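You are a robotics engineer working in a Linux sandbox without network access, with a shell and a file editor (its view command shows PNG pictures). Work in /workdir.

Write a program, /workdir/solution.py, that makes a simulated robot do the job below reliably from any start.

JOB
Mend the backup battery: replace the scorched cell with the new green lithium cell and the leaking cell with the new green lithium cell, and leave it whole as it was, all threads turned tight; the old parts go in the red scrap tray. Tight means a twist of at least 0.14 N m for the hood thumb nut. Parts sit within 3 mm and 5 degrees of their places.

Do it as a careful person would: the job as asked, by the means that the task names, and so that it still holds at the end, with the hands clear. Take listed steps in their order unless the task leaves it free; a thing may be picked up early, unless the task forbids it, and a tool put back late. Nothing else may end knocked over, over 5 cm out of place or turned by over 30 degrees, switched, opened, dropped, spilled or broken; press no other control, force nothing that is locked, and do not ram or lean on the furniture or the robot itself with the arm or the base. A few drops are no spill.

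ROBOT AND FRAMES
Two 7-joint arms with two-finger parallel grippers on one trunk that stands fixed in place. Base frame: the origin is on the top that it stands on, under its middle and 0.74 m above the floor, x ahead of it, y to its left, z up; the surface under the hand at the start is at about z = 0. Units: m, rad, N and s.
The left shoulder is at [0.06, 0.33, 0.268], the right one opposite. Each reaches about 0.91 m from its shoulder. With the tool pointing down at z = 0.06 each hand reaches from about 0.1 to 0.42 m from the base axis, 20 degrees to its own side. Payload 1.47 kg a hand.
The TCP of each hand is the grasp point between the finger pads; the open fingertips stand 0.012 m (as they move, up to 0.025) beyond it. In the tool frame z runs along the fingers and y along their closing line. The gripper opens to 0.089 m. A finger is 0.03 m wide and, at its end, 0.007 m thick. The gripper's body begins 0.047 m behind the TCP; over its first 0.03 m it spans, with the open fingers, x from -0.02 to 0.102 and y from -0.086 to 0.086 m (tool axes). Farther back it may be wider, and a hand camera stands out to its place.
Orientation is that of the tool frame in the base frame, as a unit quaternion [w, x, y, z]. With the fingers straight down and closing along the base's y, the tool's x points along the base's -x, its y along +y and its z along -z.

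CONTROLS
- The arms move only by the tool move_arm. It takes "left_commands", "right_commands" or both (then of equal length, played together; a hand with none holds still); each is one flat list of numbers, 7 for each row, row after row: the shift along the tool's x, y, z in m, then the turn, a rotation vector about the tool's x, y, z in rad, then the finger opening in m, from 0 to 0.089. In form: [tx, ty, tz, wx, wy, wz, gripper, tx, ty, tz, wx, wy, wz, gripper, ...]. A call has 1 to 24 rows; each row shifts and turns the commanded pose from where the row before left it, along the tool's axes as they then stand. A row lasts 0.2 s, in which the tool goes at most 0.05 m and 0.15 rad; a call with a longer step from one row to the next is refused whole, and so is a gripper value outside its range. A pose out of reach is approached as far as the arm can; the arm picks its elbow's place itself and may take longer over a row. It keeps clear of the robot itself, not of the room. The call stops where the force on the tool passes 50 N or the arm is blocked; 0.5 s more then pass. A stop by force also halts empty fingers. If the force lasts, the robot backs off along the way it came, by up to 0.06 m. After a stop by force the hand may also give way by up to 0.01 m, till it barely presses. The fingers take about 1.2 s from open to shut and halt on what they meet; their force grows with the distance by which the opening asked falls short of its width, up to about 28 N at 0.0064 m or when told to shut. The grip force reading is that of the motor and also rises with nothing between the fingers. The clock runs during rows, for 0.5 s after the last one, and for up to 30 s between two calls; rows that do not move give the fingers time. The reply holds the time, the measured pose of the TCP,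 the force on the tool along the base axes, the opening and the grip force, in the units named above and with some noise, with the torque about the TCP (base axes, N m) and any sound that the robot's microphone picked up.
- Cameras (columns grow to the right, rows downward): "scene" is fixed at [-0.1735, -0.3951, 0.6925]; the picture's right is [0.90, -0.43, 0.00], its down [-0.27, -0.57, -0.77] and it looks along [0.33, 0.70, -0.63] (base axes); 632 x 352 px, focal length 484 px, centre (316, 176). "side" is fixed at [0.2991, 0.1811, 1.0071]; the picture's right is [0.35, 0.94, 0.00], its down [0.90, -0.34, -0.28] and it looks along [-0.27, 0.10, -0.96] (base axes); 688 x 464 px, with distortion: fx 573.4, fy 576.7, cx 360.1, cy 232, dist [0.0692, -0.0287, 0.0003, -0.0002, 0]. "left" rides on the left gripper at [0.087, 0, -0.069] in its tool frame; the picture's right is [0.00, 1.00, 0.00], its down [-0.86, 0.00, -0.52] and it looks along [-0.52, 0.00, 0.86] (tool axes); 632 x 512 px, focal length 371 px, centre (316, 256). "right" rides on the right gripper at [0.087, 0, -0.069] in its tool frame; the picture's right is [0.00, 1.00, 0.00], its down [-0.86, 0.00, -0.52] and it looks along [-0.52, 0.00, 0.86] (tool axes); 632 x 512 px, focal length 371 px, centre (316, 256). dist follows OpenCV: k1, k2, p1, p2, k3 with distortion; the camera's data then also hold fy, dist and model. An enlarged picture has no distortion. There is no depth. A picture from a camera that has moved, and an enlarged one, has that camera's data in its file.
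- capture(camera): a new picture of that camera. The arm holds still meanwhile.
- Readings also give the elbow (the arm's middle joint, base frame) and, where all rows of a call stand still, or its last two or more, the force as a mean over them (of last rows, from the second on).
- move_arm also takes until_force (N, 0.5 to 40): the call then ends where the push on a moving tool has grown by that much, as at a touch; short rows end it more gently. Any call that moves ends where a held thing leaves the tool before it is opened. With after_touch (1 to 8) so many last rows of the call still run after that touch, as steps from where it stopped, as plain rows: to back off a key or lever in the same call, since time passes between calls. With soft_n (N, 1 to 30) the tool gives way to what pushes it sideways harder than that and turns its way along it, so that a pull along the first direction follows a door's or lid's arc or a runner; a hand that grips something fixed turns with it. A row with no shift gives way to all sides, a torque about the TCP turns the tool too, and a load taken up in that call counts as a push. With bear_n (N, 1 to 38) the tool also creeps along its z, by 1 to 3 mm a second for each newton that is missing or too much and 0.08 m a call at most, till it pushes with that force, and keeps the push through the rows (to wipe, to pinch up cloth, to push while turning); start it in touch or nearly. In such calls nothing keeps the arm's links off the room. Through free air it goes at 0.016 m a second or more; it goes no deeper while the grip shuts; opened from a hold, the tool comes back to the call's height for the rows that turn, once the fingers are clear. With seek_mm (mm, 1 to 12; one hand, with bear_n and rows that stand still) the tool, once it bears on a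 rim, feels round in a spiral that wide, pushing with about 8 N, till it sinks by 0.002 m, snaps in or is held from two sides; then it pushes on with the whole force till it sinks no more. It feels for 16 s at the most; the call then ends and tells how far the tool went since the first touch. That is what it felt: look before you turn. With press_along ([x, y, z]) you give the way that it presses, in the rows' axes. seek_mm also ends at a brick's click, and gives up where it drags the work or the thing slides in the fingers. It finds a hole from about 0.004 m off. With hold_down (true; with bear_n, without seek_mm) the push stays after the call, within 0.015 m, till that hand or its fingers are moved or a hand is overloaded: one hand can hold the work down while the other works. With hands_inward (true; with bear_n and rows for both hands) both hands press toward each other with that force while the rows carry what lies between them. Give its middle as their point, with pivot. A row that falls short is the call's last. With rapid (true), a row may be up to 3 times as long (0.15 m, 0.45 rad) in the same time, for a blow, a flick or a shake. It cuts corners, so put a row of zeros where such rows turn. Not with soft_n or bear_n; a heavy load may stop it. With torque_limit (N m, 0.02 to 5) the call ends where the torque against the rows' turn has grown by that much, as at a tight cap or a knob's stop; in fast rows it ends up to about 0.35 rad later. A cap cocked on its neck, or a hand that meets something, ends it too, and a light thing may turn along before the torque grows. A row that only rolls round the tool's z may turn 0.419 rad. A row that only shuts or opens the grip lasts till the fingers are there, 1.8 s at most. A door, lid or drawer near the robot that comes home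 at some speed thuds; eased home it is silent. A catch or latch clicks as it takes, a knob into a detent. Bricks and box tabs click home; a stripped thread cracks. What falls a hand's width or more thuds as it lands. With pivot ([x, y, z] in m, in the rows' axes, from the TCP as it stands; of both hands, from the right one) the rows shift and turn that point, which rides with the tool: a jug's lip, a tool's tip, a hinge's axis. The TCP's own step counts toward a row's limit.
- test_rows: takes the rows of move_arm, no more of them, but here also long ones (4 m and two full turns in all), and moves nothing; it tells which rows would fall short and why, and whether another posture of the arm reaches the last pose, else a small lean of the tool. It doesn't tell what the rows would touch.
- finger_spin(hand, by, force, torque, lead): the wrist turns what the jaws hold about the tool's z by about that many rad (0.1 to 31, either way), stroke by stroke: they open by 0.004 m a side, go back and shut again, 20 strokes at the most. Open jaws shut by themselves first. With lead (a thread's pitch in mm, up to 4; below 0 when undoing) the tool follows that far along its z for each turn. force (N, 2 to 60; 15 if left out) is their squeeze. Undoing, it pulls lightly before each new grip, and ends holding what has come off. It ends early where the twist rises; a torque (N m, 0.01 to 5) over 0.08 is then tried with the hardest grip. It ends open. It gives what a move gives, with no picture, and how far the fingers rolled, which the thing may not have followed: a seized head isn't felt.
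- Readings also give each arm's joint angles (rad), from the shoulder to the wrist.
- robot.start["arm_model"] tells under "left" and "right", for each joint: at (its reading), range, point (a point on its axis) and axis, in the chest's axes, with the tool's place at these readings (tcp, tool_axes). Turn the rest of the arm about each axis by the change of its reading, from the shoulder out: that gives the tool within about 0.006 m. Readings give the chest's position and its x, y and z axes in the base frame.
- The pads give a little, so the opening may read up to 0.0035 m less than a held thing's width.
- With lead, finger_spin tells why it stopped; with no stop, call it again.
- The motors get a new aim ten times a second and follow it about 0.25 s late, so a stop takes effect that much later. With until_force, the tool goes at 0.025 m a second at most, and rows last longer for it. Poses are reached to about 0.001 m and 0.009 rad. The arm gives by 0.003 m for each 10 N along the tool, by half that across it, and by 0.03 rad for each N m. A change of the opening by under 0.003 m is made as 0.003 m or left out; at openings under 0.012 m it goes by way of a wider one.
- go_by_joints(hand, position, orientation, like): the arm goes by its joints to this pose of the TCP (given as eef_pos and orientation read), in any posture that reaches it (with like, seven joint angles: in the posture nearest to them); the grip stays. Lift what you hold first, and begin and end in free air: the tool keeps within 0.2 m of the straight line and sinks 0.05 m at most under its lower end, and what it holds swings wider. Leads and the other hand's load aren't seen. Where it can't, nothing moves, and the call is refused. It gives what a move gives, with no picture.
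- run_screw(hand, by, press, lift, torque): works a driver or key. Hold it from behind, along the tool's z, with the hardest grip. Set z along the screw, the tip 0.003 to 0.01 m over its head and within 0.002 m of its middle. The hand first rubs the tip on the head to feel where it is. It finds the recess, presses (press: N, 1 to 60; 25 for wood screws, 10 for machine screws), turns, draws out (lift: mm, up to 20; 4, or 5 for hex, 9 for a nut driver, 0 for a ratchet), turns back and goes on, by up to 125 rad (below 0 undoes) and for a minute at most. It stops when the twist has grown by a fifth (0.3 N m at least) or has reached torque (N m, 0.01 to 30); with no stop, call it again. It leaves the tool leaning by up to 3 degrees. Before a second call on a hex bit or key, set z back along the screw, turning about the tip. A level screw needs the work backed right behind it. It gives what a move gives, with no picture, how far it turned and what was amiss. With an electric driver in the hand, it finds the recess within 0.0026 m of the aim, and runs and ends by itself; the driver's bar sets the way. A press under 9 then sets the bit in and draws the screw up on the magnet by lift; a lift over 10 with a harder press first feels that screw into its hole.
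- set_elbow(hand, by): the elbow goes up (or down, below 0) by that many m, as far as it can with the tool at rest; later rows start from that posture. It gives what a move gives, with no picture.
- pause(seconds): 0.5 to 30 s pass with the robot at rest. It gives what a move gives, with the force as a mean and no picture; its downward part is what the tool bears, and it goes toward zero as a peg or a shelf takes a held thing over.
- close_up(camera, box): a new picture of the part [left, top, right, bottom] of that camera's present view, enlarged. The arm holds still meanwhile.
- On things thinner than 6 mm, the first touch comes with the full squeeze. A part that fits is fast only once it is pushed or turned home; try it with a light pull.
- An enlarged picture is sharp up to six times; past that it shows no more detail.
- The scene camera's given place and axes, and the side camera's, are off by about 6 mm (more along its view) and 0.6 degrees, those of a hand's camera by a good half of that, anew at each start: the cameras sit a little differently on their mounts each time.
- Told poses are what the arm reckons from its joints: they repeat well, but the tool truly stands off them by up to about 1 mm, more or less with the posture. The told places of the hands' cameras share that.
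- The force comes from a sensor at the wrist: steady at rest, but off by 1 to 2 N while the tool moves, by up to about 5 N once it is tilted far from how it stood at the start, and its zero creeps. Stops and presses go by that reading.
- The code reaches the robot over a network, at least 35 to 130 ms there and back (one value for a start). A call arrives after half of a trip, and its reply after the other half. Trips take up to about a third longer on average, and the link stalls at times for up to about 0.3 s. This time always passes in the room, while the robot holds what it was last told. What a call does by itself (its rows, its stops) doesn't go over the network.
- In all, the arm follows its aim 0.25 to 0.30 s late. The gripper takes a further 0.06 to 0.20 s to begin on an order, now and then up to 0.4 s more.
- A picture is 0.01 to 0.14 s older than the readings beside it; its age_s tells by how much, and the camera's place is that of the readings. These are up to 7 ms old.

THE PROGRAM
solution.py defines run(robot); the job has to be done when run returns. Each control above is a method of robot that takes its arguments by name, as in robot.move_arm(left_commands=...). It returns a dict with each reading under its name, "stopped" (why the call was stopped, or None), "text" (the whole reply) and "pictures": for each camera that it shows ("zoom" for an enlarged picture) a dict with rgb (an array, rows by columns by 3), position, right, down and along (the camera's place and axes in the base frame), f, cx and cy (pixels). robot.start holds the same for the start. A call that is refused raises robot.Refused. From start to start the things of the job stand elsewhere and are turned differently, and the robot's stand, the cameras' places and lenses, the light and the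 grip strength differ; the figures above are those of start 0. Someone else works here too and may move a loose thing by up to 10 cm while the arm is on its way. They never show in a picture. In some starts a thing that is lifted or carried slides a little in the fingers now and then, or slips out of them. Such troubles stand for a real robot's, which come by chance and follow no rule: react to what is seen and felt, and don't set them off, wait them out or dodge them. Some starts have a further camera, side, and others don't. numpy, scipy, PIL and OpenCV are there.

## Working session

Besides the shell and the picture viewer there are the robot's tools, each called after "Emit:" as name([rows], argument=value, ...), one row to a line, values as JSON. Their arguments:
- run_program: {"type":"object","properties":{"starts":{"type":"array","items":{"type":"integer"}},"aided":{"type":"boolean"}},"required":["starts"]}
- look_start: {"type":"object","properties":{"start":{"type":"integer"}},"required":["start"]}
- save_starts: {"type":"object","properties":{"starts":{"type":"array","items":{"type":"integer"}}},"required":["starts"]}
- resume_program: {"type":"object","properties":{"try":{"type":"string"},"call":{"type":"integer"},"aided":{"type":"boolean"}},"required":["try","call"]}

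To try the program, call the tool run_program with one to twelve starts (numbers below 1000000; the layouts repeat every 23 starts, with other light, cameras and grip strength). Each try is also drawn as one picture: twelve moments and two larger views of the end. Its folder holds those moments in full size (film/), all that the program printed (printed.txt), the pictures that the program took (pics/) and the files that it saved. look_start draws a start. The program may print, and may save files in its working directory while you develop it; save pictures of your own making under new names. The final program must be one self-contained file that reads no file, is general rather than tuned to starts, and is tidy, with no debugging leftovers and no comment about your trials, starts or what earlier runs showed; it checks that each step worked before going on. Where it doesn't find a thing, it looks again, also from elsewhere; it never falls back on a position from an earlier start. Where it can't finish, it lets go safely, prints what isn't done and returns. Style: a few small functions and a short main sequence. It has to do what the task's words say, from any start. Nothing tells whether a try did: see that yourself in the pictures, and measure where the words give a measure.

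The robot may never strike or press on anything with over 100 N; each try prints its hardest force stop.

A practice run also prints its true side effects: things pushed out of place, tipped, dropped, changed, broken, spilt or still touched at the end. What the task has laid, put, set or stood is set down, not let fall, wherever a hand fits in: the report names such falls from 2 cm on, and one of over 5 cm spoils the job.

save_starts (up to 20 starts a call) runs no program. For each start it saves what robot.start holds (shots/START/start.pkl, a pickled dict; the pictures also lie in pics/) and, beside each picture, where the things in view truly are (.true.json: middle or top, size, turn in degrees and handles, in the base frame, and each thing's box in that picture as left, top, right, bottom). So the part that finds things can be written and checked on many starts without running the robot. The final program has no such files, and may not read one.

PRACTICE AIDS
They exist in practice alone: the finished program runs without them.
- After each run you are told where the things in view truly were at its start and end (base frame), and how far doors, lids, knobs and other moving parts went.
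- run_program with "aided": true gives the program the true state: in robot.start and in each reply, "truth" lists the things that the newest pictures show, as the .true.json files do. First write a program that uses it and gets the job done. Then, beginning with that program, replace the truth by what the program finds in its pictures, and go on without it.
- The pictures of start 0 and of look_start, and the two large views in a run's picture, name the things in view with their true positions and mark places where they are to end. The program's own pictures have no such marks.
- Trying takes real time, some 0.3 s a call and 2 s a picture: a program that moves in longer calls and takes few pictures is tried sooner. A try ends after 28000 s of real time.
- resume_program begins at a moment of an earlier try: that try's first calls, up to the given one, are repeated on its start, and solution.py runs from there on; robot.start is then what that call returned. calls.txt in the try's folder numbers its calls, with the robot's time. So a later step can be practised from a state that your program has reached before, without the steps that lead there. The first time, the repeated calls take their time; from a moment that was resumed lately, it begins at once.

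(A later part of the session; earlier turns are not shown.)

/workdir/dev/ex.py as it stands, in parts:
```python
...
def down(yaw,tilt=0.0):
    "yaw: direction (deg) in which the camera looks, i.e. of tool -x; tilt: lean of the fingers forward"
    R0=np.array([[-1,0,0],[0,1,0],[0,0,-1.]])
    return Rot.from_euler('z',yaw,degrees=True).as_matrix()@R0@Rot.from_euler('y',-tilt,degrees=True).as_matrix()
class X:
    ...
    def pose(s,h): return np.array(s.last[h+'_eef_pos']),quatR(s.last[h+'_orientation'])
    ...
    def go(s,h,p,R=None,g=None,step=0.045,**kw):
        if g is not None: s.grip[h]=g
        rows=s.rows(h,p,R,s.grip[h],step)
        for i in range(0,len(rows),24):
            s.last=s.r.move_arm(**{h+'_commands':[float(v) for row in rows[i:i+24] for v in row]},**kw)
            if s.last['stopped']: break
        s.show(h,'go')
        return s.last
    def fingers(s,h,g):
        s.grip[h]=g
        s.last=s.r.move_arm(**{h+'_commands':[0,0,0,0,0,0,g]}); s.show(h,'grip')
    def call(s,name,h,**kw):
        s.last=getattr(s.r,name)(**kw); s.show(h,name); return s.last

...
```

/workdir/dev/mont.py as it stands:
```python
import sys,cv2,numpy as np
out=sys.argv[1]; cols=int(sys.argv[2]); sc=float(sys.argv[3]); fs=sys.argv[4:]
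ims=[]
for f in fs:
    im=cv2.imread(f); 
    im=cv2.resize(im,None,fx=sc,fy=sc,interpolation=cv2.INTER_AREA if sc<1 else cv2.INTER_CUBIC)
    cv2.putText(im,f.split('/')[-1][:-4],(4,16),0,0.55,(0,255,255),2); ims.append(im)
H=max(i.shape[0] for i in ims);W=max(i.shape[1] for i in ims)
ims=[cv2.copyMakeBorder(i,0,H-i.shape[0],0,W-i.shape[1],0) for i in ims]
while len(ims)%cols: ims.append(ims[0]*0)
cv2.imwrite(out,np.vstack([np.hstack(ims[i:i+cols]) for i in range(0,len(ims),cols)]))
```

```bash
cd /workdir; tail -n +2 runs/004_start0/printed.txt | python3 -c "
import sys,collections
T=collections.defaultdict(list)
for l in sys.stdin:
    a=l.split(); 
    c='ok' if 'every row' in l else 'alt' if 'another posture of the arm reaches' in l else 'lean' if 'lean' in l else 'NO'
    T[(a[0],a[1])].append(a[2]+':'+c)
for k,v in T.items(): print(k,' '.join(v))
"; grep -v 'another posture of the arm reaches\|every row' runs/004_start0/printed.txt | sed -n '2,4p'; head -1 runs/004_start0/printed.txt | cut -c1-300
```

```text
('0.1', '0.012') 0:NO 45:NO 90:NO 135:NO 180:NO -135:NO -90:NO -45:NO
('0.1', '0.055') 0:NO 45:NO 90:NO 135:NO 180:NO -135:NO -90:NO -45:NO
('0.1', '0.1') 0:NO 45:NO 90:NO 135:NO 180:NO -135:NO -90:NO -45:NO
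('0.12', '0.012') 0:NO 45:NO 90:NO 135:NO 180:NO -135:NO -90:NO -45:NO
('0.12', '0.055') 0:NO 45:NO 90:NO 135:NO 180:NO -135:NO -90:NO -45:NO
('0.12', '0.1') 0:NO 45:NO 90:NO 135:NO 180:alt -135:NO -90:NO -45:NO
('0.15', '0.012') 0:NO 45:alt 90:NO 135:alt 180:alt -135:alt -90:NO -45:alt
('0.15', '0.055') 0:NO 45:alt 90:NO 135:alt 180:alt -135:alt -90:NO -45:alt
('0.15', '0.1') 0:NO 45:alt 90:NO 135:alt 180:alt -135:ok -90:NO -45:ok
('0.18', '0.012') 0:NO 45:alt 90:alt 135:alt 180:alt -135:alt -90:alt -45:NO
('0.18', '0.055') 0:NO 45:alt 90:alt 135:alt 180:alt -135:ok -90:ok -45:ok
('0.18', '0.1') 0:ok 45:alt 90:alt 135:alt 180:alt -135:ok -90:ok -45:ok
('0.21', '0.012') 0:ok 45:alt 90:alt 135:alt 180:alt -135:ok -90:ok -45:ok
('0.21', '0.055') 0:ok 45:alt 90:alt 135:alt 180:alt -135:ok -90:ok -45:ok
('0.21', '0.1') 0:ok 45:alt 90:alt 135:alt 180:alt -135:ok -90:ok -45:ok
0.1 0.012 45 0.2 left hand would fall short: row 1 (row 1: the arm would meet the robot's body; short by 0.139 m and 0.349 rad; no clear posture reaches the last pose from here)
0.1 0.012 90 0.2 left hand would fall short: row 1 (row 1: the arm would meet the robot's body; short by 0.16 m and 0.785 rad; no clear posture reaches the last pose from here)
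0.1 0.012 135 0.2 left hand would fall short: row 1 (row 1: the arm would meet the robot's body; short by 0.202 m and 1.484 rad; no clear posture reaches the last pose from here)
{'stopped': None, 'text': 'every row is in reach', 'every row is in reach': '', 'pictures': {}} 0.11818504333496094
```

```bash
cd /workdir; cat >> dev/ex.py <<'E'
def things(robot,name):
    r=robot.capture(camera='side'); 
    return [t for t in r['truth'] if name in t['name']]
def tr(r,*names):
    for t in r.get('truth',[]):
        if any(n in t['name'] for n in names): print('   T',t['name'],t.get('centre'),t.get('yaw'),t.get('tilt'),t.get('foot_top_z'))
E
cat > solution.py <<'E'
import sys,os
sys.path.insert(0,'/workdir/dev')
from ex import *
def run(robot):
    x=X(robot); L='left'
    x.go('right',[0.3,-0.15,0.37],down(0))
    x.go(L,[0.32,0.36,0.30],down(-40))
    x.go(L,[0.32,0.36,0.05],down(-90))
    for g in (0.089,0.07,0.055,0.04,0.03,0.02,0.012,0.0):
        x.go(L,[0.32,0.36,0.035],down(-90),g); x.fingers(L,g)
        x.go(L,[0.32,0.36,0.0],down(-90),step=0.002,until_force=2)
        x.call('pause',L,seconds=0.5)
        robot.capture(camera=L)
    x.go(L,[0.32,0.36,0.2],down(-90),0.04)
    x.go(L,[0.281,0.124,0.2],down(-180),0.04)
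    x.go(L,[0.281,0.124,0.15],down(-180),0.04)
    tr(robot.capture(camera=L),'nut','base')
    x.go(L,[0.281,0.124,0.121],down(-180),0.04)
    tr(robot.capture(camera=L),'nut','base')
    for i in range(3):
        x.call('finger_spin',L,hand=L,by=-12.6,force=25,lead=-0.7)
        tr(robot.capture(camera=L),'nut','base')
E
```

```text
(no output)
```

Emit:
run_program(starts=[10], aided=true)

```text
start 10: the program ran to its end; ended at 250 s after 55 calls; force stops 0; side effects: bb nut1 is still touched; picture: runs/005_start10/film.png
truly, at the start (base frame, m): backup battery base middle [0.278, 0.198, 0.054], turned -88.0 degrees; green lithium cell middle [0.276, 0.243, 0.043], turned -88.0 degrees; green lithium cell middle [0.232, 0.414, 0.033], turned 15.0 degrees; green lithium cell middle [0.279, 0.183, 0.043], turned -88.0 degrees; green lithium cell middle [0.183, 0.368, 0.033], turned 21.0 degrees; red contact board middle [0.278, 0.198, 0.083], turned -88.0 degrees; grey battery hood middle [0.278, 0.198, 0.082], turned -88.0 degrees; hood thumb nut middle [0.275, 0.272, 0.1], turned -88.0 degrees; hood thumb nut middle [0.281, 0.124, 0.1], turned -88.0 degrees; scorched cell middle [0.277, 0.213, 0.043], turned -88.0 degrees; leaking cell middle [0.28, 0.153, 0.043], turned -88.0 degrees; red scrap tray top [0.197, 0.024, 0.004], turned 101.0 degrees; blue cloth middle [0.43, 0.525, 0.022], its own corners [[0.35, 0.565, 0.009], [0.375, 0.535, 0.001], [0.477, 0.426, 0.001], [0.423, 0.607, 0.006]], 21% lying open; battery leaflet middle [0.491, 0.161, 0.133], turned -98.0 degrees; new cell holder middle [0.166, 0.469, 0.01], turned -98.0 degrees; teal t-shirt middle [0.479, -0.183, 0.035], its own corners (two of the hem, then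 the upper outer ends) [[0.56, -0.187, 0.002], [0.484, -0.206, 0.001], [0.463, -0.084, 0.001], [0.54, -0.256, 0.003]], the middle of its top edge [0.387, -0.13, 0.002], 17% lying open
truly, at the end (base frame, m): backup battery base middle [0.278, 0.198, 0.054], turned -88.0 degrees; green lithium cell middle [0.277, 0.243, 0.043], turned -88.0 degrees; green lithium cell middle [0.232, 0.414, 0.033], turned 15.0 degrees; green lithium cell middle [0.279, 0.183, 0.043], turned -88.0 degrees; green lithium cell middle [0.183, 0.368, 0.033], turned 21.0 degrees; red contact board middle [0.278, 0.198, 0.083], turned -88.0 degrees; grey battery hood middle [0.278, 0.198, 0.083], turned -88.0 degrees; hood thumb nut middle [0.275, 0.272, 0.1], turned -88.0 degrees; hood thumb nut middle [0.281, 0.124, 0.111], turned -82.0 degrees; scorched cell middle [0.278, 0.213, 0.043], turned -88.0 degrees; leaking cell middle [0.28, 0.153, 0.043], turned -88.0 degrees; red scrap tray top [0.197, 0.024, 0.004], turned 101.0 degrees; red scrap tray middle [0.197, 0.024, 0.014], turned -79.0 degrees; battery leaflet middle [0.491, 0.161, 0.133], turned -98.0 degrees; six pole terminal middle [0.188, 0.302, 0.011], turned -92.0 degrees; purple gel jar middle [0.048, -0.098, 0.023], turned -11.0 degrees
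 -0.001, 0.0] F [-0.1, 0.2, -0.1] T [-0.03, -0.01, -0.02] w 0.04 0.1 J [0.429, -0.583, 0.297, 2.63, 0.18, 1.086, 0.592]  
     | left joints allow a turn about the tool's z of: [4.887, -3.142]
go left t 56.0 p [0.2813, 0.1245, 0.1496] q [0.001, 1.0, 0.003, -0.002] F [0.1, 0.3, -0.1] T [-0.05, 0.02, -0.01] w 0.04 0.0 J [0.428, -0.501, 0.323, 2.728, 0.199, 0.904, 0.595]  
     | left joints allow a turn about the tool's z of: [4.712, -3.142]
   T backup battery base [0.278, 0.198, 0.054] -88.0 0 [0.0, 0.107]
   T hood thumb nut [0.275, 0.272, 0.1] -88.0 0 [0.094, 0.107]
   T hood thumb nut [0.281, 0.124, 0.1] -88.0 0 [0.094, 0.107]
go left t 56.9 p [0.2812, 0.1236, 0.1213] q [0.001, 1.0, -0.001, -0.002] F [0.0, 0.5, -0.1] T [-0.08, 0.0, 0.0] w 0.04 0.0 J [0.426, -0.431, 0.34, 2.77, 0.202, 0.792, 0.592]  
     | left joints allow a turn about the tool's z of: [4.712, -3.142]
   T backup battery base [0.278, 0.198, 0.054] -88.0 0 [0.0, 0.107]
   T hood thumb nut [0.275, 0.272, 0.1] -88.0 0 [0.094, 0.107]
   T hood thumb nut [0.281, 0.124, 0.1] -88.0 0 [0.094, 0.107]
finger_spin left t 121.0 p [0.2818, 0.1237, 0.1231] q [-0.003, 1.0, 0.016, -0.004] F [0.0, 0.2, -0.1] T [-0.03, 0.0, -0.01] w 0.0329 0.0 J [0.379, -0.436, 0.387, 2.759, 0.223, 0.812, 0.609]  
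     | fingers rolled: -12.601
     | strokes: 6
   T backup battery base [0.278, 0.198, 0.054] -87.0 0 [0.0, 0.107]
   T hood thumb nut [0.275, 0.272, 0.1] -87.0 0 [0.094, 0.107]
   T hood thumb nut [0.281, 0.124, 0.102] -86.0 0 [0.096, 0.109]
finger_spin left t 186.3 p [0.2816, 0.1236, 0.124] q [-0.01, 0.999, 0.032, -0.002] F [-0.1, 0.5, -0.1] T [-0.07, -0.02, -0.01] w 0.0336 0.0 J [0.323, -0.443, 0.45, 2.751, 0.241, 0.827, 0.634]  
     | fingers rolled: -12.601
     | strokes: 6
   T backup battery base [0.278, 0.198, 0.054] -87.0 0 [0.0, 0.107]
   T hood thumb nut [0.275, 0.272, 0.1] -87.0 0 [0.094, 0.107]
   T hood thumb nut [0.281, 0.124, 0.104] -84.0 0 [0.097, 0.11]
finger_spin left t 249.6 p [0.2814, 0.1239, 0.1307] q [-0.015, 0.999, 0.049, -0.002] F [0.0, 0.5, -0.4] T [-0.09, 0.0, -0.02] w 0.0221 27.2 J [0.34, -0.45, 0.431, 2.735, 0.22, 0.859, 0.682] STOP it has come off its thread and is still held
     | fingers rolled: -12.601
     | strokes: 6
     | stopped: it has come off its thread and is still held
   T backup battery base [0.278, 0.198, 0.054] -88.0 0 [0.0, 0.107]
   T hood thumb nut [0.275, 0.272, 0.1] -88.0 0 [0.094, 0.107]
   T hood thumb nut [0.281, 0.124, 0.111] -82.0 0 [0.104, 0.117]
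```

```bash
cd /workdir; grep -v "joints allow" $(ls -d runs/* | tail -1)/printed.txt | grep -v '^grip' | sed 's/ J \[.*\]//' | cut -c1-330 | head -48
```

```text
go right t 1.6 p [0.3005, -0.1509, 0.3695] q [0.001, 0.0, 1.0, 0.002] F [-0.2, -0.1, 0.1] T [0.0, -0.01, 0.0] w 0.0888 0.0  
go left t 3.3 p [0.3196, 0.3594, 0.3001] q [0.001, 0.344, 0.939, 0.0] F [-0.3, -0.1, 0.1] T [0.0, -0.05, 0.01] w 0.0888 0.0  
go left t 5.3 p [0.3199, 0.3607, 0.0496] q [-0.002, 0.706, 0.708, -0.002] F [0.1, 0.1, 0.1] T [-0.01, 0.01, 0.0] w 0.0888 0.1  
go left t 6.2 p [0.3203, 0.3597, 0.0355] q [0.0, 0.706, 0.708, 0.002] F [-0.2, 0.0, 0.0] T [0.0, -0.03, 0.0] w 0.0888 0.1  
go left t 10.3 p [0.3201, 0.3594, 0.0126] q [-0.001, 0.706, 0.708, 0.001] F [-0.4, 0.4, 1.0] T [-0.03, -0.01, -0.01] w 0.0888 0.1 STOP stopped in row 14 (left hand): the force on the tool changed by as much as was asked; the commanded pose now lies on the row's line, as far along as the tool got
     | stopped in row 14 (left hand): the force on the tool changed by as much as was asked; the commanded pose now lies on the row's line, as far along as the tool got
pause left t 11.4 p [0.3202, 0.3594, 0.0126] q [-0.001, 0.706, 0.708, 0.001] F [-0.5, 0.2, 0.9] T [-0.02, -0.01, -0.02] w 0.0888 0.2  
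go left t 12.9 p [0.3199, 0.3603, 0.0346] q [0.004, 0.71, 0.705, -0.001] F [-0.1, 0.1, 0.1] T [-0.03, -0.02, -0.02] w 0.0696 0.1  
go left t 16.4 p [0.3201, 0.3604, 0.0189] q [0.001, 0.707, 0.707, -0.001] F [0.0, 0.0, 0.6] T [0.0, 0.01, -0.01] w 0.0701 0.1 STOP stopped in row 10 (left hand): the force on the tool changed by as much as was asked; the commanded pose now lies on the row's line, as far along as the tool got
     | stopped in row 10 (left hand): the force on the tool changed by as much as was asked; the commanded pose now lies on the row's line, as far along as the tool got
pause left t 17.5 p [0.32, 0.3604, 0.0189] q [0.001, 0.707, 0.707, -0.001] F [-0.2, 0.1, 0.4] T [0.01, -0.03, -0.01] w 0.0701 0.0  
go left t 18.9 p [0.3196, 0.3603, 0.0346] q [-0.003, 0.707, 0.707, 0.001] F [0.0, 0.0, 0.1] T [0.0, 0.0, -0.01] w 0.0548 0.1  
go left t 22.1 p [0.3205, 0.3607, 0.0222] q [0.001, 0.707, 0.707, -0.001] F [-0.6, -0.1, 1.8] T [0.02, -0.06, 0.0] w 0.0548 0.0 STOP stopped in row 9 (left hand): the force on the tool changed by as much as was asked; the commanded pose now lies on the row's line, as far along as the tool got
     | stopped in row 9 (left hand): the force on the tool changed by as much as was asked; the commanded pose now lies on the row's line, as far along as the tool got
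pause left t 23.2 p [0.3205, 0.3607, 0.0222] q [0.001, 0.707, 0.707, -0.001] F [-0.2, 0.1, 0.6] T [0.01, -0.04, 0.01] w 0.0548 0.3  
go left t 24.7 p [0.3199, 0.3593, 0.035] q [0.001, 0.708, 0.706, -0.001] F [-0.2, 0.0, 0.0] T [0.01, -0.03, -0.02] w 0.0396 0.1  
go left t 27.6 p [0.3197, 0.3593, 0.0243] q [-0.001, 0.707, 0.707, -0.001] F [-0.4, 0.0, 0.6] T [0.0, -0.05, 0.0] w 0.0396 0.1 STOP stopped in row 7 (left hand): the force on the tool changed by as much as was asked; the commanded pose now lies on the row's line, as far along as the tool got
     | stopped in row 7 (left hand): the force on the tool changed by as much as was asked; the commanded pose now lies on the row's line, as far along as the tool got
pause left t 28.6 p [0.3197, 0.3593, 0.0243] q [-0.001, 0.707, 0.707, -0.001] F [-0.1, -0.1, 0.2] T [-0.01, -0.01, -0.01] w 0.0396 0.0  
go left t 30.1 p [0.3196, 0.3604, 0.035] q [0.001, 0.707, 0.707, 0.001] F [0.0, 0.1, 0.0] T [-0.01, -0.01, -0.01] w 0.0295 0.1  
go left t 33.0 p [0.3197, 0.3603, 0.0249] q [0.001, 0.707, 0.707, 0.001] F [-0.1, 0.2, 0.9] T [-0.01, 0.01, -0.01] w 0.03 0.3 STOP stopped in row 7 (left hand): the force on the tool changed by as much as was asked; the commanded pose now lies on the row's line, as far along as the tool got
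     | stopped in row 7 (left hand): the force on the tool changed by as much as was asked; the commanded pose now lies on the row's line, as far along as the tool got
pause left t 34.1 p [0.3196, 0.3604, 0.0249] q [0.001, 0.707, 0.707, 0.001] F [0.0, 0.0, 0.3] T [-0.01, 0.0, 0.0] w 0.0295 0.0  
go left t 35.6 p [0.3197, 0.3594, 0.0352] q [0.001, 0.707, 0.707, 0.001] F [-0.1, 0.0, 0.0] T [-0.01, -0.02, -0.02] w 0.0196 0.0  
go left t 38.4 p [0.3205, 0.3594, 0.0252] q [0.001, 0.707, 0.707, 0.001] F [-0.1, 0.1, 0.4] T [-0.02, -0.01, 0.0] w 0.0196 0.0 STOP stopped in row 7 (left hand): the force on the tool changed by as much as was asked; the commanded pose now lies on the row's line, as far along as the tool got
     | stopped in row 7 (left hand): the force on the tool changed by as much as was asked; the commanded pose now lies on the row's line, as far along as the tool got
pause left t 39.5 p [0.3204, 0.3594, 0.0252] q [0.001, 0.707, 0.707, 0.001] F [0.1, 0.2, 0.3] T [-0.03, 0.0, 0.0] w 0.0196 0.1  
go left t 41.0 p [0.3196, 0.3602, 0.0354] q [-0.004, 0.707, 0.707, -0.001] F [0.1, 0.2, 0.0] T [-0.02, 0.01, -0.01] w 0.0115 0.2  
go left t 43.8 p [0.3202, 0.36, 0.0255] q [-0.004, 0.707, 0.707, -0.001] F [-0.1, 0.2, 0.7] T [-0.05, -0.02, 0.0] w 0.0115 0.1 STOP stopped in row 7 (left hand): the force on the tool changed by as much as was asked; the commanded pose now lies on the row's line, as far along as the tool got
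     | stopped in row 7 (left hand): the force on the tool changed by as much as was asked; the commanded pose now lies on the row's line, as far along as the tool got
pause left t 44.9 p [0.3201, 0.36, 0.0255] q [-0.004, 0.707, 0.707, -0.001] F [0.0, 0.0, 0.4] T [-0.03, -0.02, -0.01] w 0.0115 0.0  
go left t 46.4 p [0.3194, 0.3604, 0.0347] q [0.004, 0.707, 0.707, 0.001] F [0.0, 0.2, 0.0] T [-0.03, 0.0, -0.02] w 0.0 22.4  
go left t 49.3 p [0.3197, 0.3603, 0.0247] q [0.003, 0.707, 0.707, 0.001] F [0.0, 0.1, 0.5] T [-0.02, 0.01, 0.0] w 0.0 22.3 STOP stopped in row 7 (left hand): the force on the tool changed by as much as was asked; the commanded pose now lies on the row's line, as far along as the tool got
     | stopped in row 7 (left hand): the force on the tool changed by as much as was asked; the commanded pose now lies on the row's line, as far along as the tool got
pause left t 50.4 p [0.3197, 0.3603, 0.0247] q [0.004, 0.707, 0.707, 0.001] F [0.0, 0.0, 0.3] T [0.0, 0.0, 0.0] w 0.0 22.6  
go left t 51.9 p [0.3212, 0.3592, 0.1999] q [-0.001, 0.708, 0.706, -0.001] F [0.0, 0.1, 0.2] T [-0.02, -0.01, -0.01] w 0.04 0.1  
go left t 54.9 p [0.2806, 0.1239, 0.1994] q [-0.003, 1.0, -0.001, 0.0] F [-0.1, 0.2, -0.1] T [-0.03, -0.01, -0.02] w 0.04 0.1  
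go left t 56.0 p [0.2813, 0.1245, 0.1496] q [0.001, 1.0, 0.003, -0.002] F [0.1, 0.3, -0.1] T [-0.05, 0.02, -0.01] w 0.04 0.0  
   T backup battery base [0.278, 0.198, 0.054] -88.0 0 [0.0, 0.107]
   T hood thumb nut [0.275, 0.272, 0.1] -88.0 0 [0.094, 0.107]
   T hood thumb nut [0.281, 0.124, 0.1] -88.0 0 [0.094, 0.107]
go left t 56.9 p [0.2812, 0.1236, 0.1213] q [0.001, 1.0, -0.001, -0.002] F [0.0, 0.5, -0.1] T [-0.08, 0.0, 0.0] w 0.04 0.0  
   T backup battery base [0.278, 0.198, 0.054] -88.0 0 [0.0, 0.107]
   T hood thumb nut [0.275, 0.272, 0.1] -88.0 0 [0.094, 0.107]
   T hood thumb nut [0.281, 0.124, 0.1] -88.0 0 [0.094, 0.107]
finger_spin left t 121.0 p [0.2818, 0.1237, 0.1231] q [-0.003, 1.0, 0.016, -0.004] F [0.0, 0.2, -0.1] T [-0.03, 0.0, -0.01] w 0.0329 0.0  
     | fingers rolled: -12.601
     | strokes: 6
```

```bash
cd /workdir; R=runs/005_start10; ls $R/pics/*.png | tr '\n' ' '; tail -12 $R/calls.txt; python3 dev/mont.py /tmp/a.png 3 0.9 $(ls $R/pics/*left.png | sed -n '2p;5p;8p;10p;11p;14p')
```

```text
runs/005_start10/pics/000_left.png runs/005_start10/pics/000_right.png runs/005_start10/pics/000_scene.png runs/005_start10/pics/000_side.png runs/005_start10/pics/010_left.png runs/005_start10/pics/016_left.png runs/005_start10/pics/022_left.png runs/005_start10/pics/028_left.png runs/005_start10/pics/034_left.png runs/005_start10/pics/040_left.png runs/005_start10/pics/046_left.png runs/005_start10/pics/052_left.png runs/005_start10/pics/057_left.png runs/005_start10/pics/059_left.png runs/005_start10/pics/062_left.png runs/005_start10/pics/065_left.png runs/005_start10/pics/068_left.png 44 51.9 s move_arm
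45 54.9 s move_arm
46 56.0 s move_arm
47 56.1 s capture
48 56.9 s move_arm
49 57.0 s capture
50 121.0 s finger_spin
51 121.1 s capture
52 186.3 s finger_spin
53 186.4 s capture
54 249.6 s finger_spin
55 249.7 s capture
```

View /tmp/a.png

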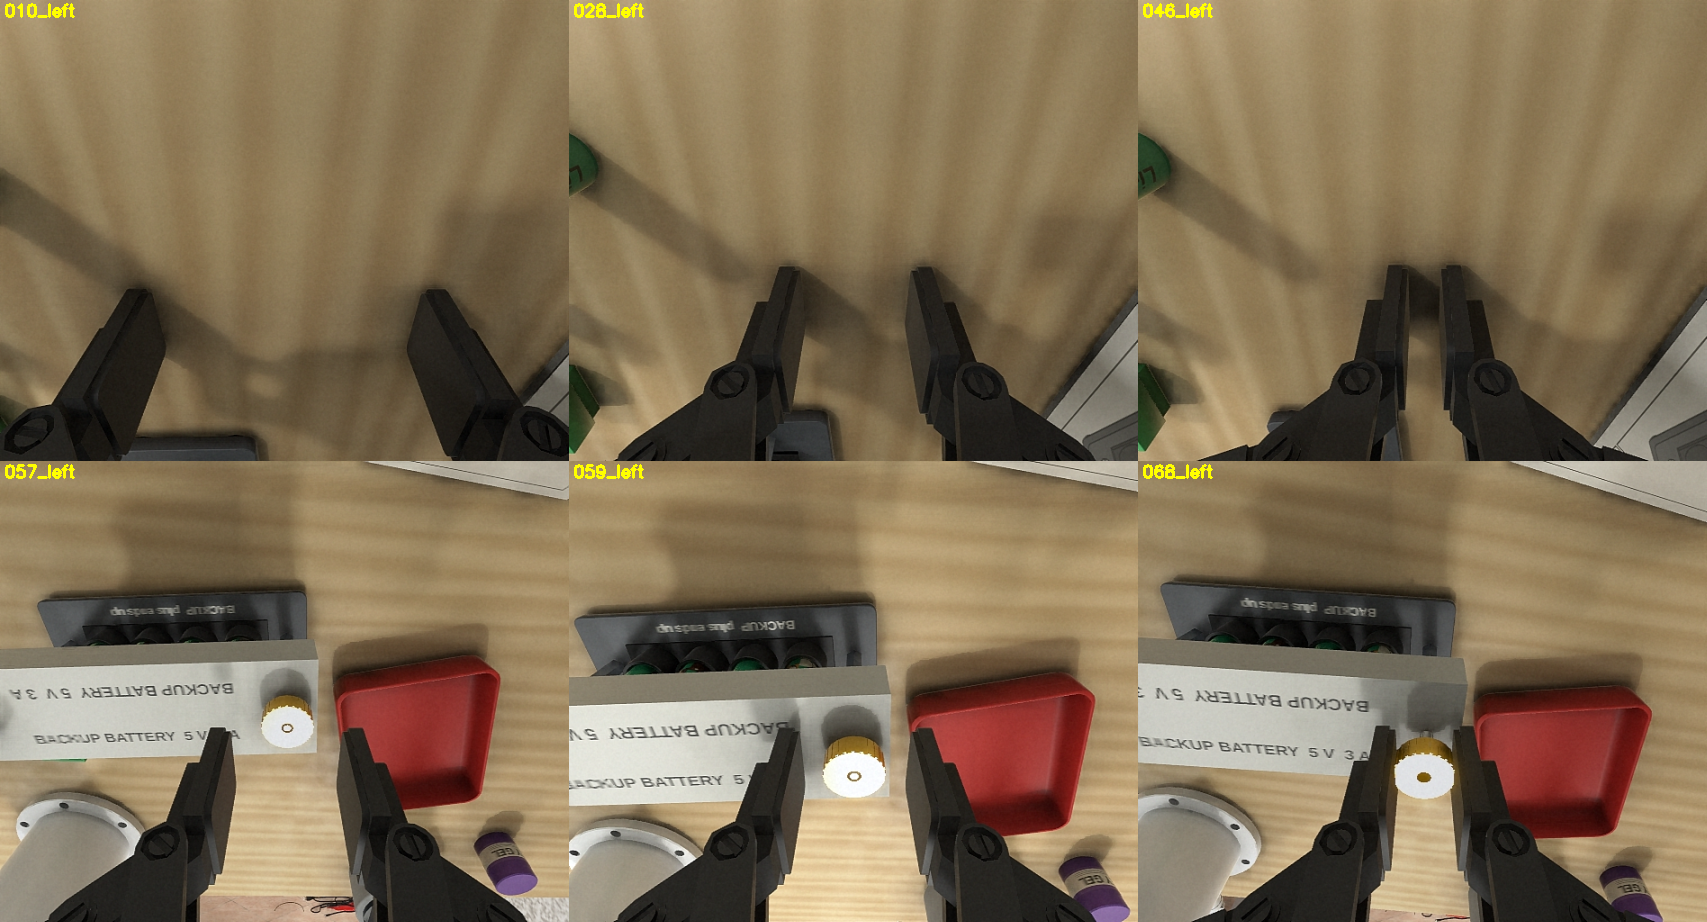

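```bash
cd /workdir; cat > solution.py <<'E'
import sys,os
sys.path.insert(0,'/workdir/dev')
from ex import *
def zoom(robot,h,box=[166,230,466,473]): return robot.close_up(camera=h,box=box)
def run(robot):
    x=X(robot); L='left'; x.grip[L]=0.0
    x.go(L,[0.2814,0.1239,0.16],down(180)); zoom(robot,L)
    x.go(L,[0.33,0.04,0.16],down(220))
    x.go(L,[0.33,0.04,0.035],down(220))
    x.go(L,[0.33,0.04,0.02],down(220),step=0.002,until_force=2)
    x.fingers(L,0.035); zoom(robot,L)
    x.go(L,[0.33,0.04,0.16],down(220))
    x.go(L,[0.275,0.272,0.16],down(220))
    x.go(L,[0.275,0.272,0.121],down(220))
    for i in range(3):
        t=time.time()
        r=x.call('finger_spin',L,hand=L,by=-31,force=25,lead=-0.7); print(time.time()-t)
        tr(robot.capture(camera=L),'nut','base')
        if r['stopped']: break
    x.grip[L]=0.0
    x.go(L,[0.275,0.272,0.16],down(220))
    x.go(L,[0.34,0.33,0.16],down(270))
    x.go(L,[0.34,0.33,0.035],down(270))
    x.go(L,[0.34,0.33,0.02],down(270),step=0.002,until_force=2)
    x.fingers(L,0.035)
    x.go(L,[0.34,0.33,0.2],down(270))
    x.go(L,[0.278,0.198,0.2],down(272),0.075); robot.capture(camera=L)
    x.go(L,[0.278,0.198,0.098],down(272),0.075); robot.capture(camera=L)
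    x.fingers(L,0.0)
    x.go(L,[0.278,0.198,0.13],down(272),step=0.005); tr(robot.capture(camera=L),'hood','base','board')
    x.go(L,[0.278,0.198,0.17],down(272))
    x.go(L,[0.33,0.198,0.17],down(272)); tr(robot.capture(camera=L),'hood','base','board'); robot.capture(camera='scene')
E
```

```text
(no output)
```

Emit:
resume_program(try="005_start10", call=55, aided=true)

```text
start 10: the program ran to its end; ended at 470 s after 33 calls; force stops 0; side effects: bb hood is still touched; picture: runs/006_start10/film.png
truly, at the start (base frame, m): backup battery base middle [0.278, 0.198, 0.054], turned -88.0 degrees; green lithium cell middle [0.276, 0.243, 0.043], turned -88.0 degrees; green lithium cell middle [0.232, 0.414, 0.033], turned 15.0 degrees; green lithium cell middle [0.279, 0.183, 0.043], turned -88.0 degrees; green lithium cell middle [0.183, 0.368, 0.033], turned 21.0 degrees; red contact board middle [0.278, 0.198, 0.083], turned -88.0 degrees; grey battery hood middle [0.278, 0.198, 0.082], turned -88.0 degrees; hood thumb nut middle [0.275, 0.272, 0.1], turned -88.0 degrees; hood thumb nut middle [0.281, 0.124, 0.1], turned -88.0 degrees; scorched cell middle [0.277, 0.213, 0.043], turned -88.0 degrees; leaking cell middle [0.28, 0.153, 0.043], turned -88.0 degrees; red scrap tray top [0.197, 0.024, 0.004], turned 101.0 degrees; blue cloth middle [0.43, 0.525, 0.022], its own corners [[0.35, 0.565, 0.009], [0.375, 0.535, 0.001], [0.477, 0.426, 0.001], [0.423, 0.607, 0.006]], 21% lying open; battery leaflet middle [0.491, 0.161, 0.133], turned -98.0 degrees; new cell holder middle [0.166, 0.469, 0.01], turned -98.0 degrees; teal t-shirt middle [0.479, -0.183, 0.035], its own corners (two of the hem, then the upper outer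 ends) [[0.56, -0.187, 0.002], [0.484, -0.206, 0.001], [0.463, -0.084, 0.001], [0.54, -0.256, 0.003]], the middle of its top edge [0.387, -0.13, 0.002], 17% lying open
truly, at the end (base frame, m): backup battery base middle [0.277, 0.198, 0.054], turned -86.0 degrees; green lithium cell middle [0.274, 0.243, 0.043], turned -86.0 degrees; green lithium cell middle [0.232, 0.414, 0.033], turned 15.0 degrees; green lithium cell middle [0.278, 0.183, 0.043], turned -86.0 degrees; green lithium cell middle [0.183, 0.368, 0.033], turned 21.0 degrees; red contact board middle [0.277, 0.198, 0.083], turned -86.0 degrees; grey battery hood middle [0.331, 0.197, 0.154], turned -87.0 degrees; hood thumb nut middle [0.34, 0.33, 0.007], turned -22.0 degrees; hood thumb nut middle [0.33, 0.04, 0.007], turned -47.0 degrees; scorched cell middle [0.276, 0.213, 0.043], turned -86.0 degrees; leaking cell middle [0.28, 0.153, 0.043], turned -86.0 degrees; red scrap tray top [0.197, 0.024, 0.004], turned 101.0 degrees; battery leaflet middle [0.491, 0.161, 0.133], turned -98.0 degrees; six pole terminal middle [0.188, 0.302, 0.011], turned -92.0 degrees; red scrap tray middle [0.197, 0.024, 0.014], turned -79.0 degrees; new cell holder middle [0.166, 0.469, 0.01], turned -98.0 degrees
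    | left joints allow a turn about the tool's z of: [4.712, -1.92]
go left t 460.6 p [0.3394, 0.331, 0.1999] q [0.004, 0.708, 0.706, 0.003] F [0.3, 0.5, 0.2] T [-0.1, 0.04, -0.02] w 0.0352 0.1 J [-0.394, -0.71, 0.351, 2.697, 0.255, 1.126, 1.335]  
     | left joints allow a turn about the tool's z of: [5.76, -2.618]
go left t 462.1 p [0.2769, 0.1977, 0.2003] q [-0.001, 0.697, 0.717, -0.001] F [-0.2, 0.8, -0.1] T [-0.12, 0.0, -0.01] w 0.0751 0.1 J [-0.148, -0.927, 0.592, 2.73, 0.483, 1.286, 1.686]  
     | left joints allow a turn about the tool's z of: [6.283, -1.92]
go left t 463.5 p [0.2779, 0.1984, 0.0987] q [0.0, 0.694, 0.72, -0.003] F [0.1, 0.5, 0.0] T [-0.09, 0.02, 0.0] w 0.0751 0.0 J [-0.138, -0.717, 0.784, 2.916, 0.646, 0.895, 1.674]  
     | left joints allow a turn about the tool's z of: [6.109, -1.745]
grip left t 465.6 p [0.2778, 0.1985, 0.0988] q [0.0, 0.694, 0.72, -0.003] F [-0.1, 0.7, 0.4] T [-0.1, 0.02, 0.02] w 0.0528 27.9 J [-0.136, -0.719, 0.782, 2.916, 0.646, 0.895, 1.674]  
     | left joints allow a turn about the tool's z of: [6.109, -1.745]
go left t 467.7 p [0.2789, 0.1977, 0.1303] q [0.001, 0.693, 0.721, 0.0] F [0.1, 0.6, -0.7] T [-0.1, 0.02, -0.03] w 0.0524 26.7 J [-0.145, -0.824, 0.73, 2.869, 0.606, 1.037, 1.677]  
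     | left joints allow a turn about the tool's z of: [6.109, -1.745]
   T backup battery base [0.277, 0.198, 0.054] -86.0 0 [0.0, 0.107]
   T red contact board [0.277, 0.198, 0.083] -86.0 0 [0.075, 0.091]
   T grey battery hood [0.279, 0.198, 0.114] -87.0 1 [0.101, 0.127]
   T hood thumb nut [0.34, 0.33, 0.007] -22.0 0 [0.0, 0.013]
   T hood thumb nut [0.33, 0.04, 0.007] -47.0 0 [0.0, 0.013]
go left t 468.6 p [0.2775, 0.1981, 0.1693] q [-0.003, 0.695, 0.719, 0.001] F [0.1, 0.5, -0.7] T [-0.09, 0.03, -0.02] w 0.0524 25.8 J [-0.147, -0.897, 0.653, 2.796, 0.532, 1.187, 1.682]  
     | left joints allow a turn about the tool's z of: [6.283, -1.745]
go left t 469.6 p [0.3309, 0.1978, 0.17] q [0.002, 0.695, 0.719, -0.001] F [0.2, 0.6, -0.5] T [-0.12, 0.02, -0.01] w 0.0524 26.4 J [-0.283, -0.675, 0.696, 2.677, 0.48, 1.065, 1.655]  
     | left joints allow a turn about the tool's z of: [6.109, -1.745]
   T backup battery base [0.277, 0.198, 0.054] -86.0 0 [0.0, 0.107]
   T red contact board [0.277, 0.198, 0.083] -86.0 0 [0.075, 0.091]
   T grey battery hood [0.331, 0.197, 0.154] -87.0 1 [0.141, 0.166]
   T hood thumb nut [0.34, 0.33, 0.007] -22.0 0 [0.0, 0.013]
   T hood thumb nut [0.33, 0.04, 0.007] -47.0 0 [0.0, 0.013]
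```

```bash
cd /workdir; cat > dev/pp.sh <<'E'
#!/bin/bash
R=${1:-$(ls -d /workdir/runs/* | tail -1)}
grep -v "joints allow\|| stopped" $R/printed.txt | sed 's/ J \[[^]]*\]//; s/; the commanded pose.*//; s/the force on the tool changed by as much as was asked/touch/' | cut -c1-260
E
chmod +x dev/pp.sh; dev/pp.sh | head -24;  R=$(ls -d /workdir/runs/* | tail -1); python3 dev/mont.py /tmp/a.png 3 0.9 $(ls $R/pics/*.png | tail -9)
```

```text
go left t 250.5 p [0.2812, 0.1237, 0.1602] q [0.001, 1.0, 0.002, -0.001] F [-0.3, 0.5, -0.6] T [-0.1, -0.04, -0.01] w 0.0221 28.4  
go left t 252.3 p [0.3307, 0.0396, 0.1589] q [-0.002, 0.94, 0.341, 0.002] F [-0.1, 0.6, -0.6] T [-0.11, -0.02, -0.01] w 0.0221 27.6  
go left t 253.5 p [0.3287, 0.0392, 0.0355] q [0.0, 0.94, 0.34, -0.001] F [0.0, 0.6, -0.5] T [-0.11, 0.01, 0.0] w 0.0221 27.3  
go left t 255.4 p [0.3307, 0.0396, 0.0267] q [0.0, 0.939, 0.344, -0.001] F [-0.2, 0.7, 0.1] T [-0.08, -0.02, -0.01] w 0.0221 28.2 STOP stopped in row 7 (left hand): touch
grip left t 256.7 p [0.3298, 0.0396, 0.0266] q [0.0, 0.939, 0.344, -0.001] F [-0.1, 0.5, -0.2] T [-0.08, -0.01, -0.01] w 0.0348 0.2  
go left t 258.2 p [0.3302, 0.0403, 0.1602] q [0.003, 0.94, 0.34, 0.0] F [-0.2, 0.3, -0.1] T [-0.05, -0.02, 0.0] w 0.0348 0.0  
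go left t 260.0 p [0.2732, 0.2725, 0.1597] q [0.001, 0.94, 0.342, 0.0] F [-0.2, 0.5, -0.3] T [-0.07, -0.02, -0.01] w 0.0348 0.1  
go left t 260.9 p [0.2755, 0.2727, 0.1215] q [-0.004, 0.94, 0.342, -0.001] F [-0.1, 0.4, -0.3] T [-0.05, -0.01, 0.0] w 0.0348 0.0  
finger_spin left t 326.6 p [0.2728, 0.272, 0.1227] q [-0.003, -0.092, 0.996, -0.005] F [0.1, 0.5, -0.1] T [-0.1, 0.01, -0.01] w 0.0331 0.0  
     | fingers rolled: -15.184
     | strokes: 6
39.00168991088867
   T backup battery base [0.278, 0.198, 0.054] -87.0 0 [0.0, 0.107]
   T hood thumb nut [0.273, 0.272, 0.102] 67.0 0 [0.096, 0.109]
   T hood thumb nut [0.33, 0.04, 0.007] -47.0 0 [0.0, 0.013]
finger_spin left t 403.0 p [0.2716, 0.2719, 0.1243] q [0.003, -0.093, 0.996, -0.005] F [0.0, 0.5, -0.1] T [-0.09, -0.01, -0.01] w 0.0324 0.1  
     | fingers rolled: -15.708
     | strokes: 6
41.14068651199341
   T backup battery base [0.277, 0.198, 0.054] -86.0 0 [0.0, 0.107]
   T hood thumb nut [0.272, 0.272, 0.104] -102.0 0 [0.098, 0.111]
   T hood thumb nut [0.33, 0.04, 0.007] -47.0 0 [0.0, 0.013]
finger_spin left t 448.2 p [0.2712, 0.2717, 0.1303] q [0.005, -0.097, 0.995, -0.002] F [0.0, 0.3, -0.3] T [-0.07, 0.01, -0.02] w 0.0204 27.4 STOP it has come off its thread and is still held
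     | fingers rolled: -9.425
```

View /tmp/a.png

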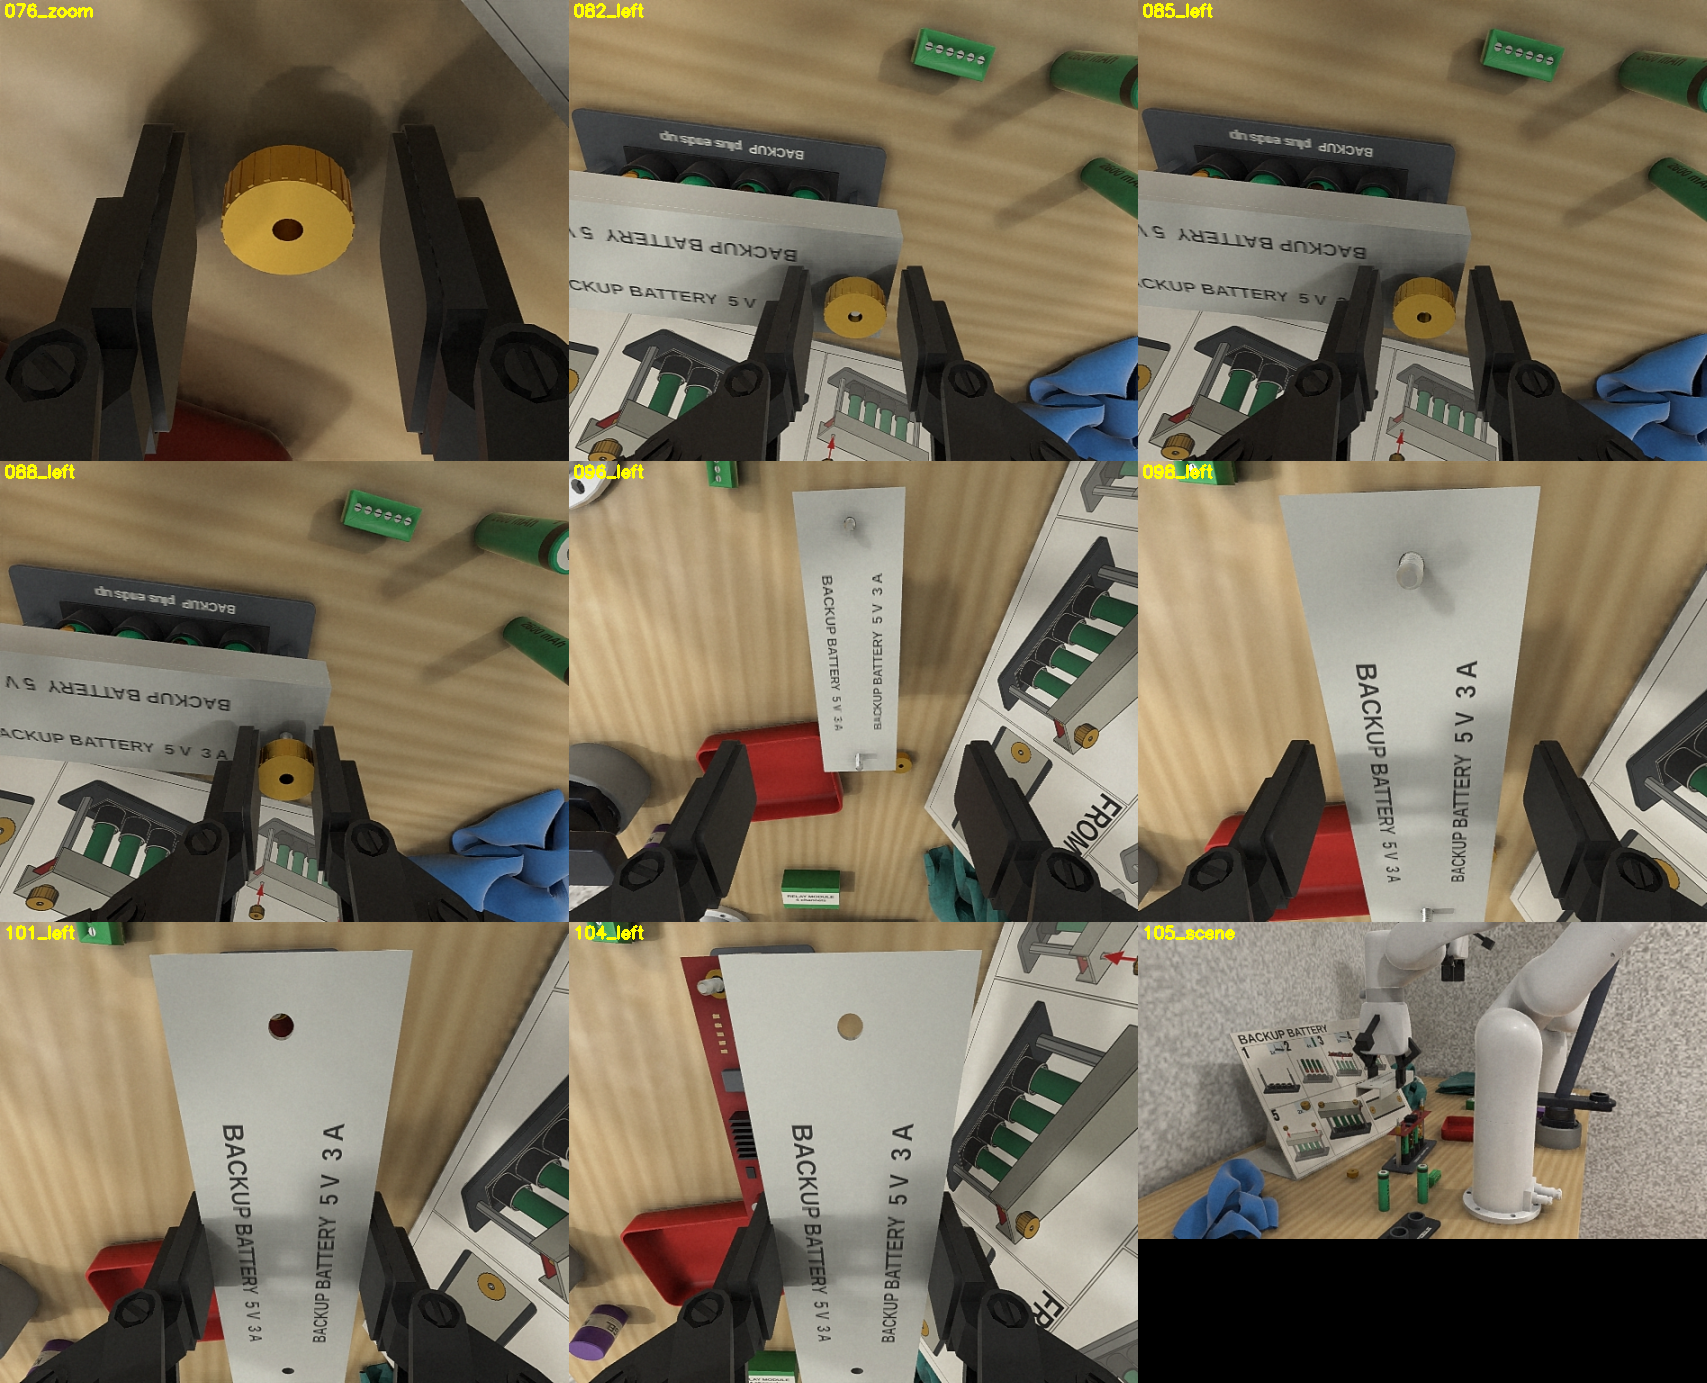

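```bash
cd /workdir; tail -2 runs/006_start10/calls.txt; cat > solution.py <<'E'
import sys,os
sys.path.insert(0,'/workdir/dev')
from ex import *
def zoom(robot,h,box=[166,230,466,473]): return robot.close_up(camera=h,box=box)
def run(robot):
    x=X(robot); L='left'; x.grip[L]=0.0
    x.go(L,[0.30,0.45,0.2],down(272))
    x.go(L,[0.22,0.60,0.2],down(0))
    x.go(L,[0.22,0.60,0.04],down(0))
    x.go(L,[0.22,0.60,0.02],down(0),step=0.002,until_force=2)
    x.fingers(L,0.07)
    x.go(L,[0.22,0.60,0.2],down(0)); robot.capture(camera=L)
    x.go(L,[0.33,0.4,0.2],down(300))
    x.go(L,[0.277,0.198,0.17],down(274)); zoom(robot,L,[116,50,516,374])
    x.go(L,[0.27,0.198,0.12],down(200,10)); robot.capture(camera=L); zoom(robot,L,[166,130,466,373])
    x.go(L,[0.277,0.198,0.13],down(274),0.055)
    x.go(L,[0.277,0.198,0.094],down(274)); robot.capture(camera=L)
    x.fingers(L,0.0)
    x.go(L,[0.277,0.198,0.135],down(274),step=0.005); tr(robot.capture(camera=L),'hood','base','board')
    x.go(L,[0.277,0.198,0.17],down(274))
    x.go(L,[0.325,0.198,0.17],down(274)); tr(robot.capture(camera=L),'hood','base','board'); 
    x.go(L,[0.33,0.33,0.2],down(274))
    robot.close_up(camera='scene',box=[250,0,400,150])
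E
```

```text
87 469.7 s capture
88 469.8 s capture
```

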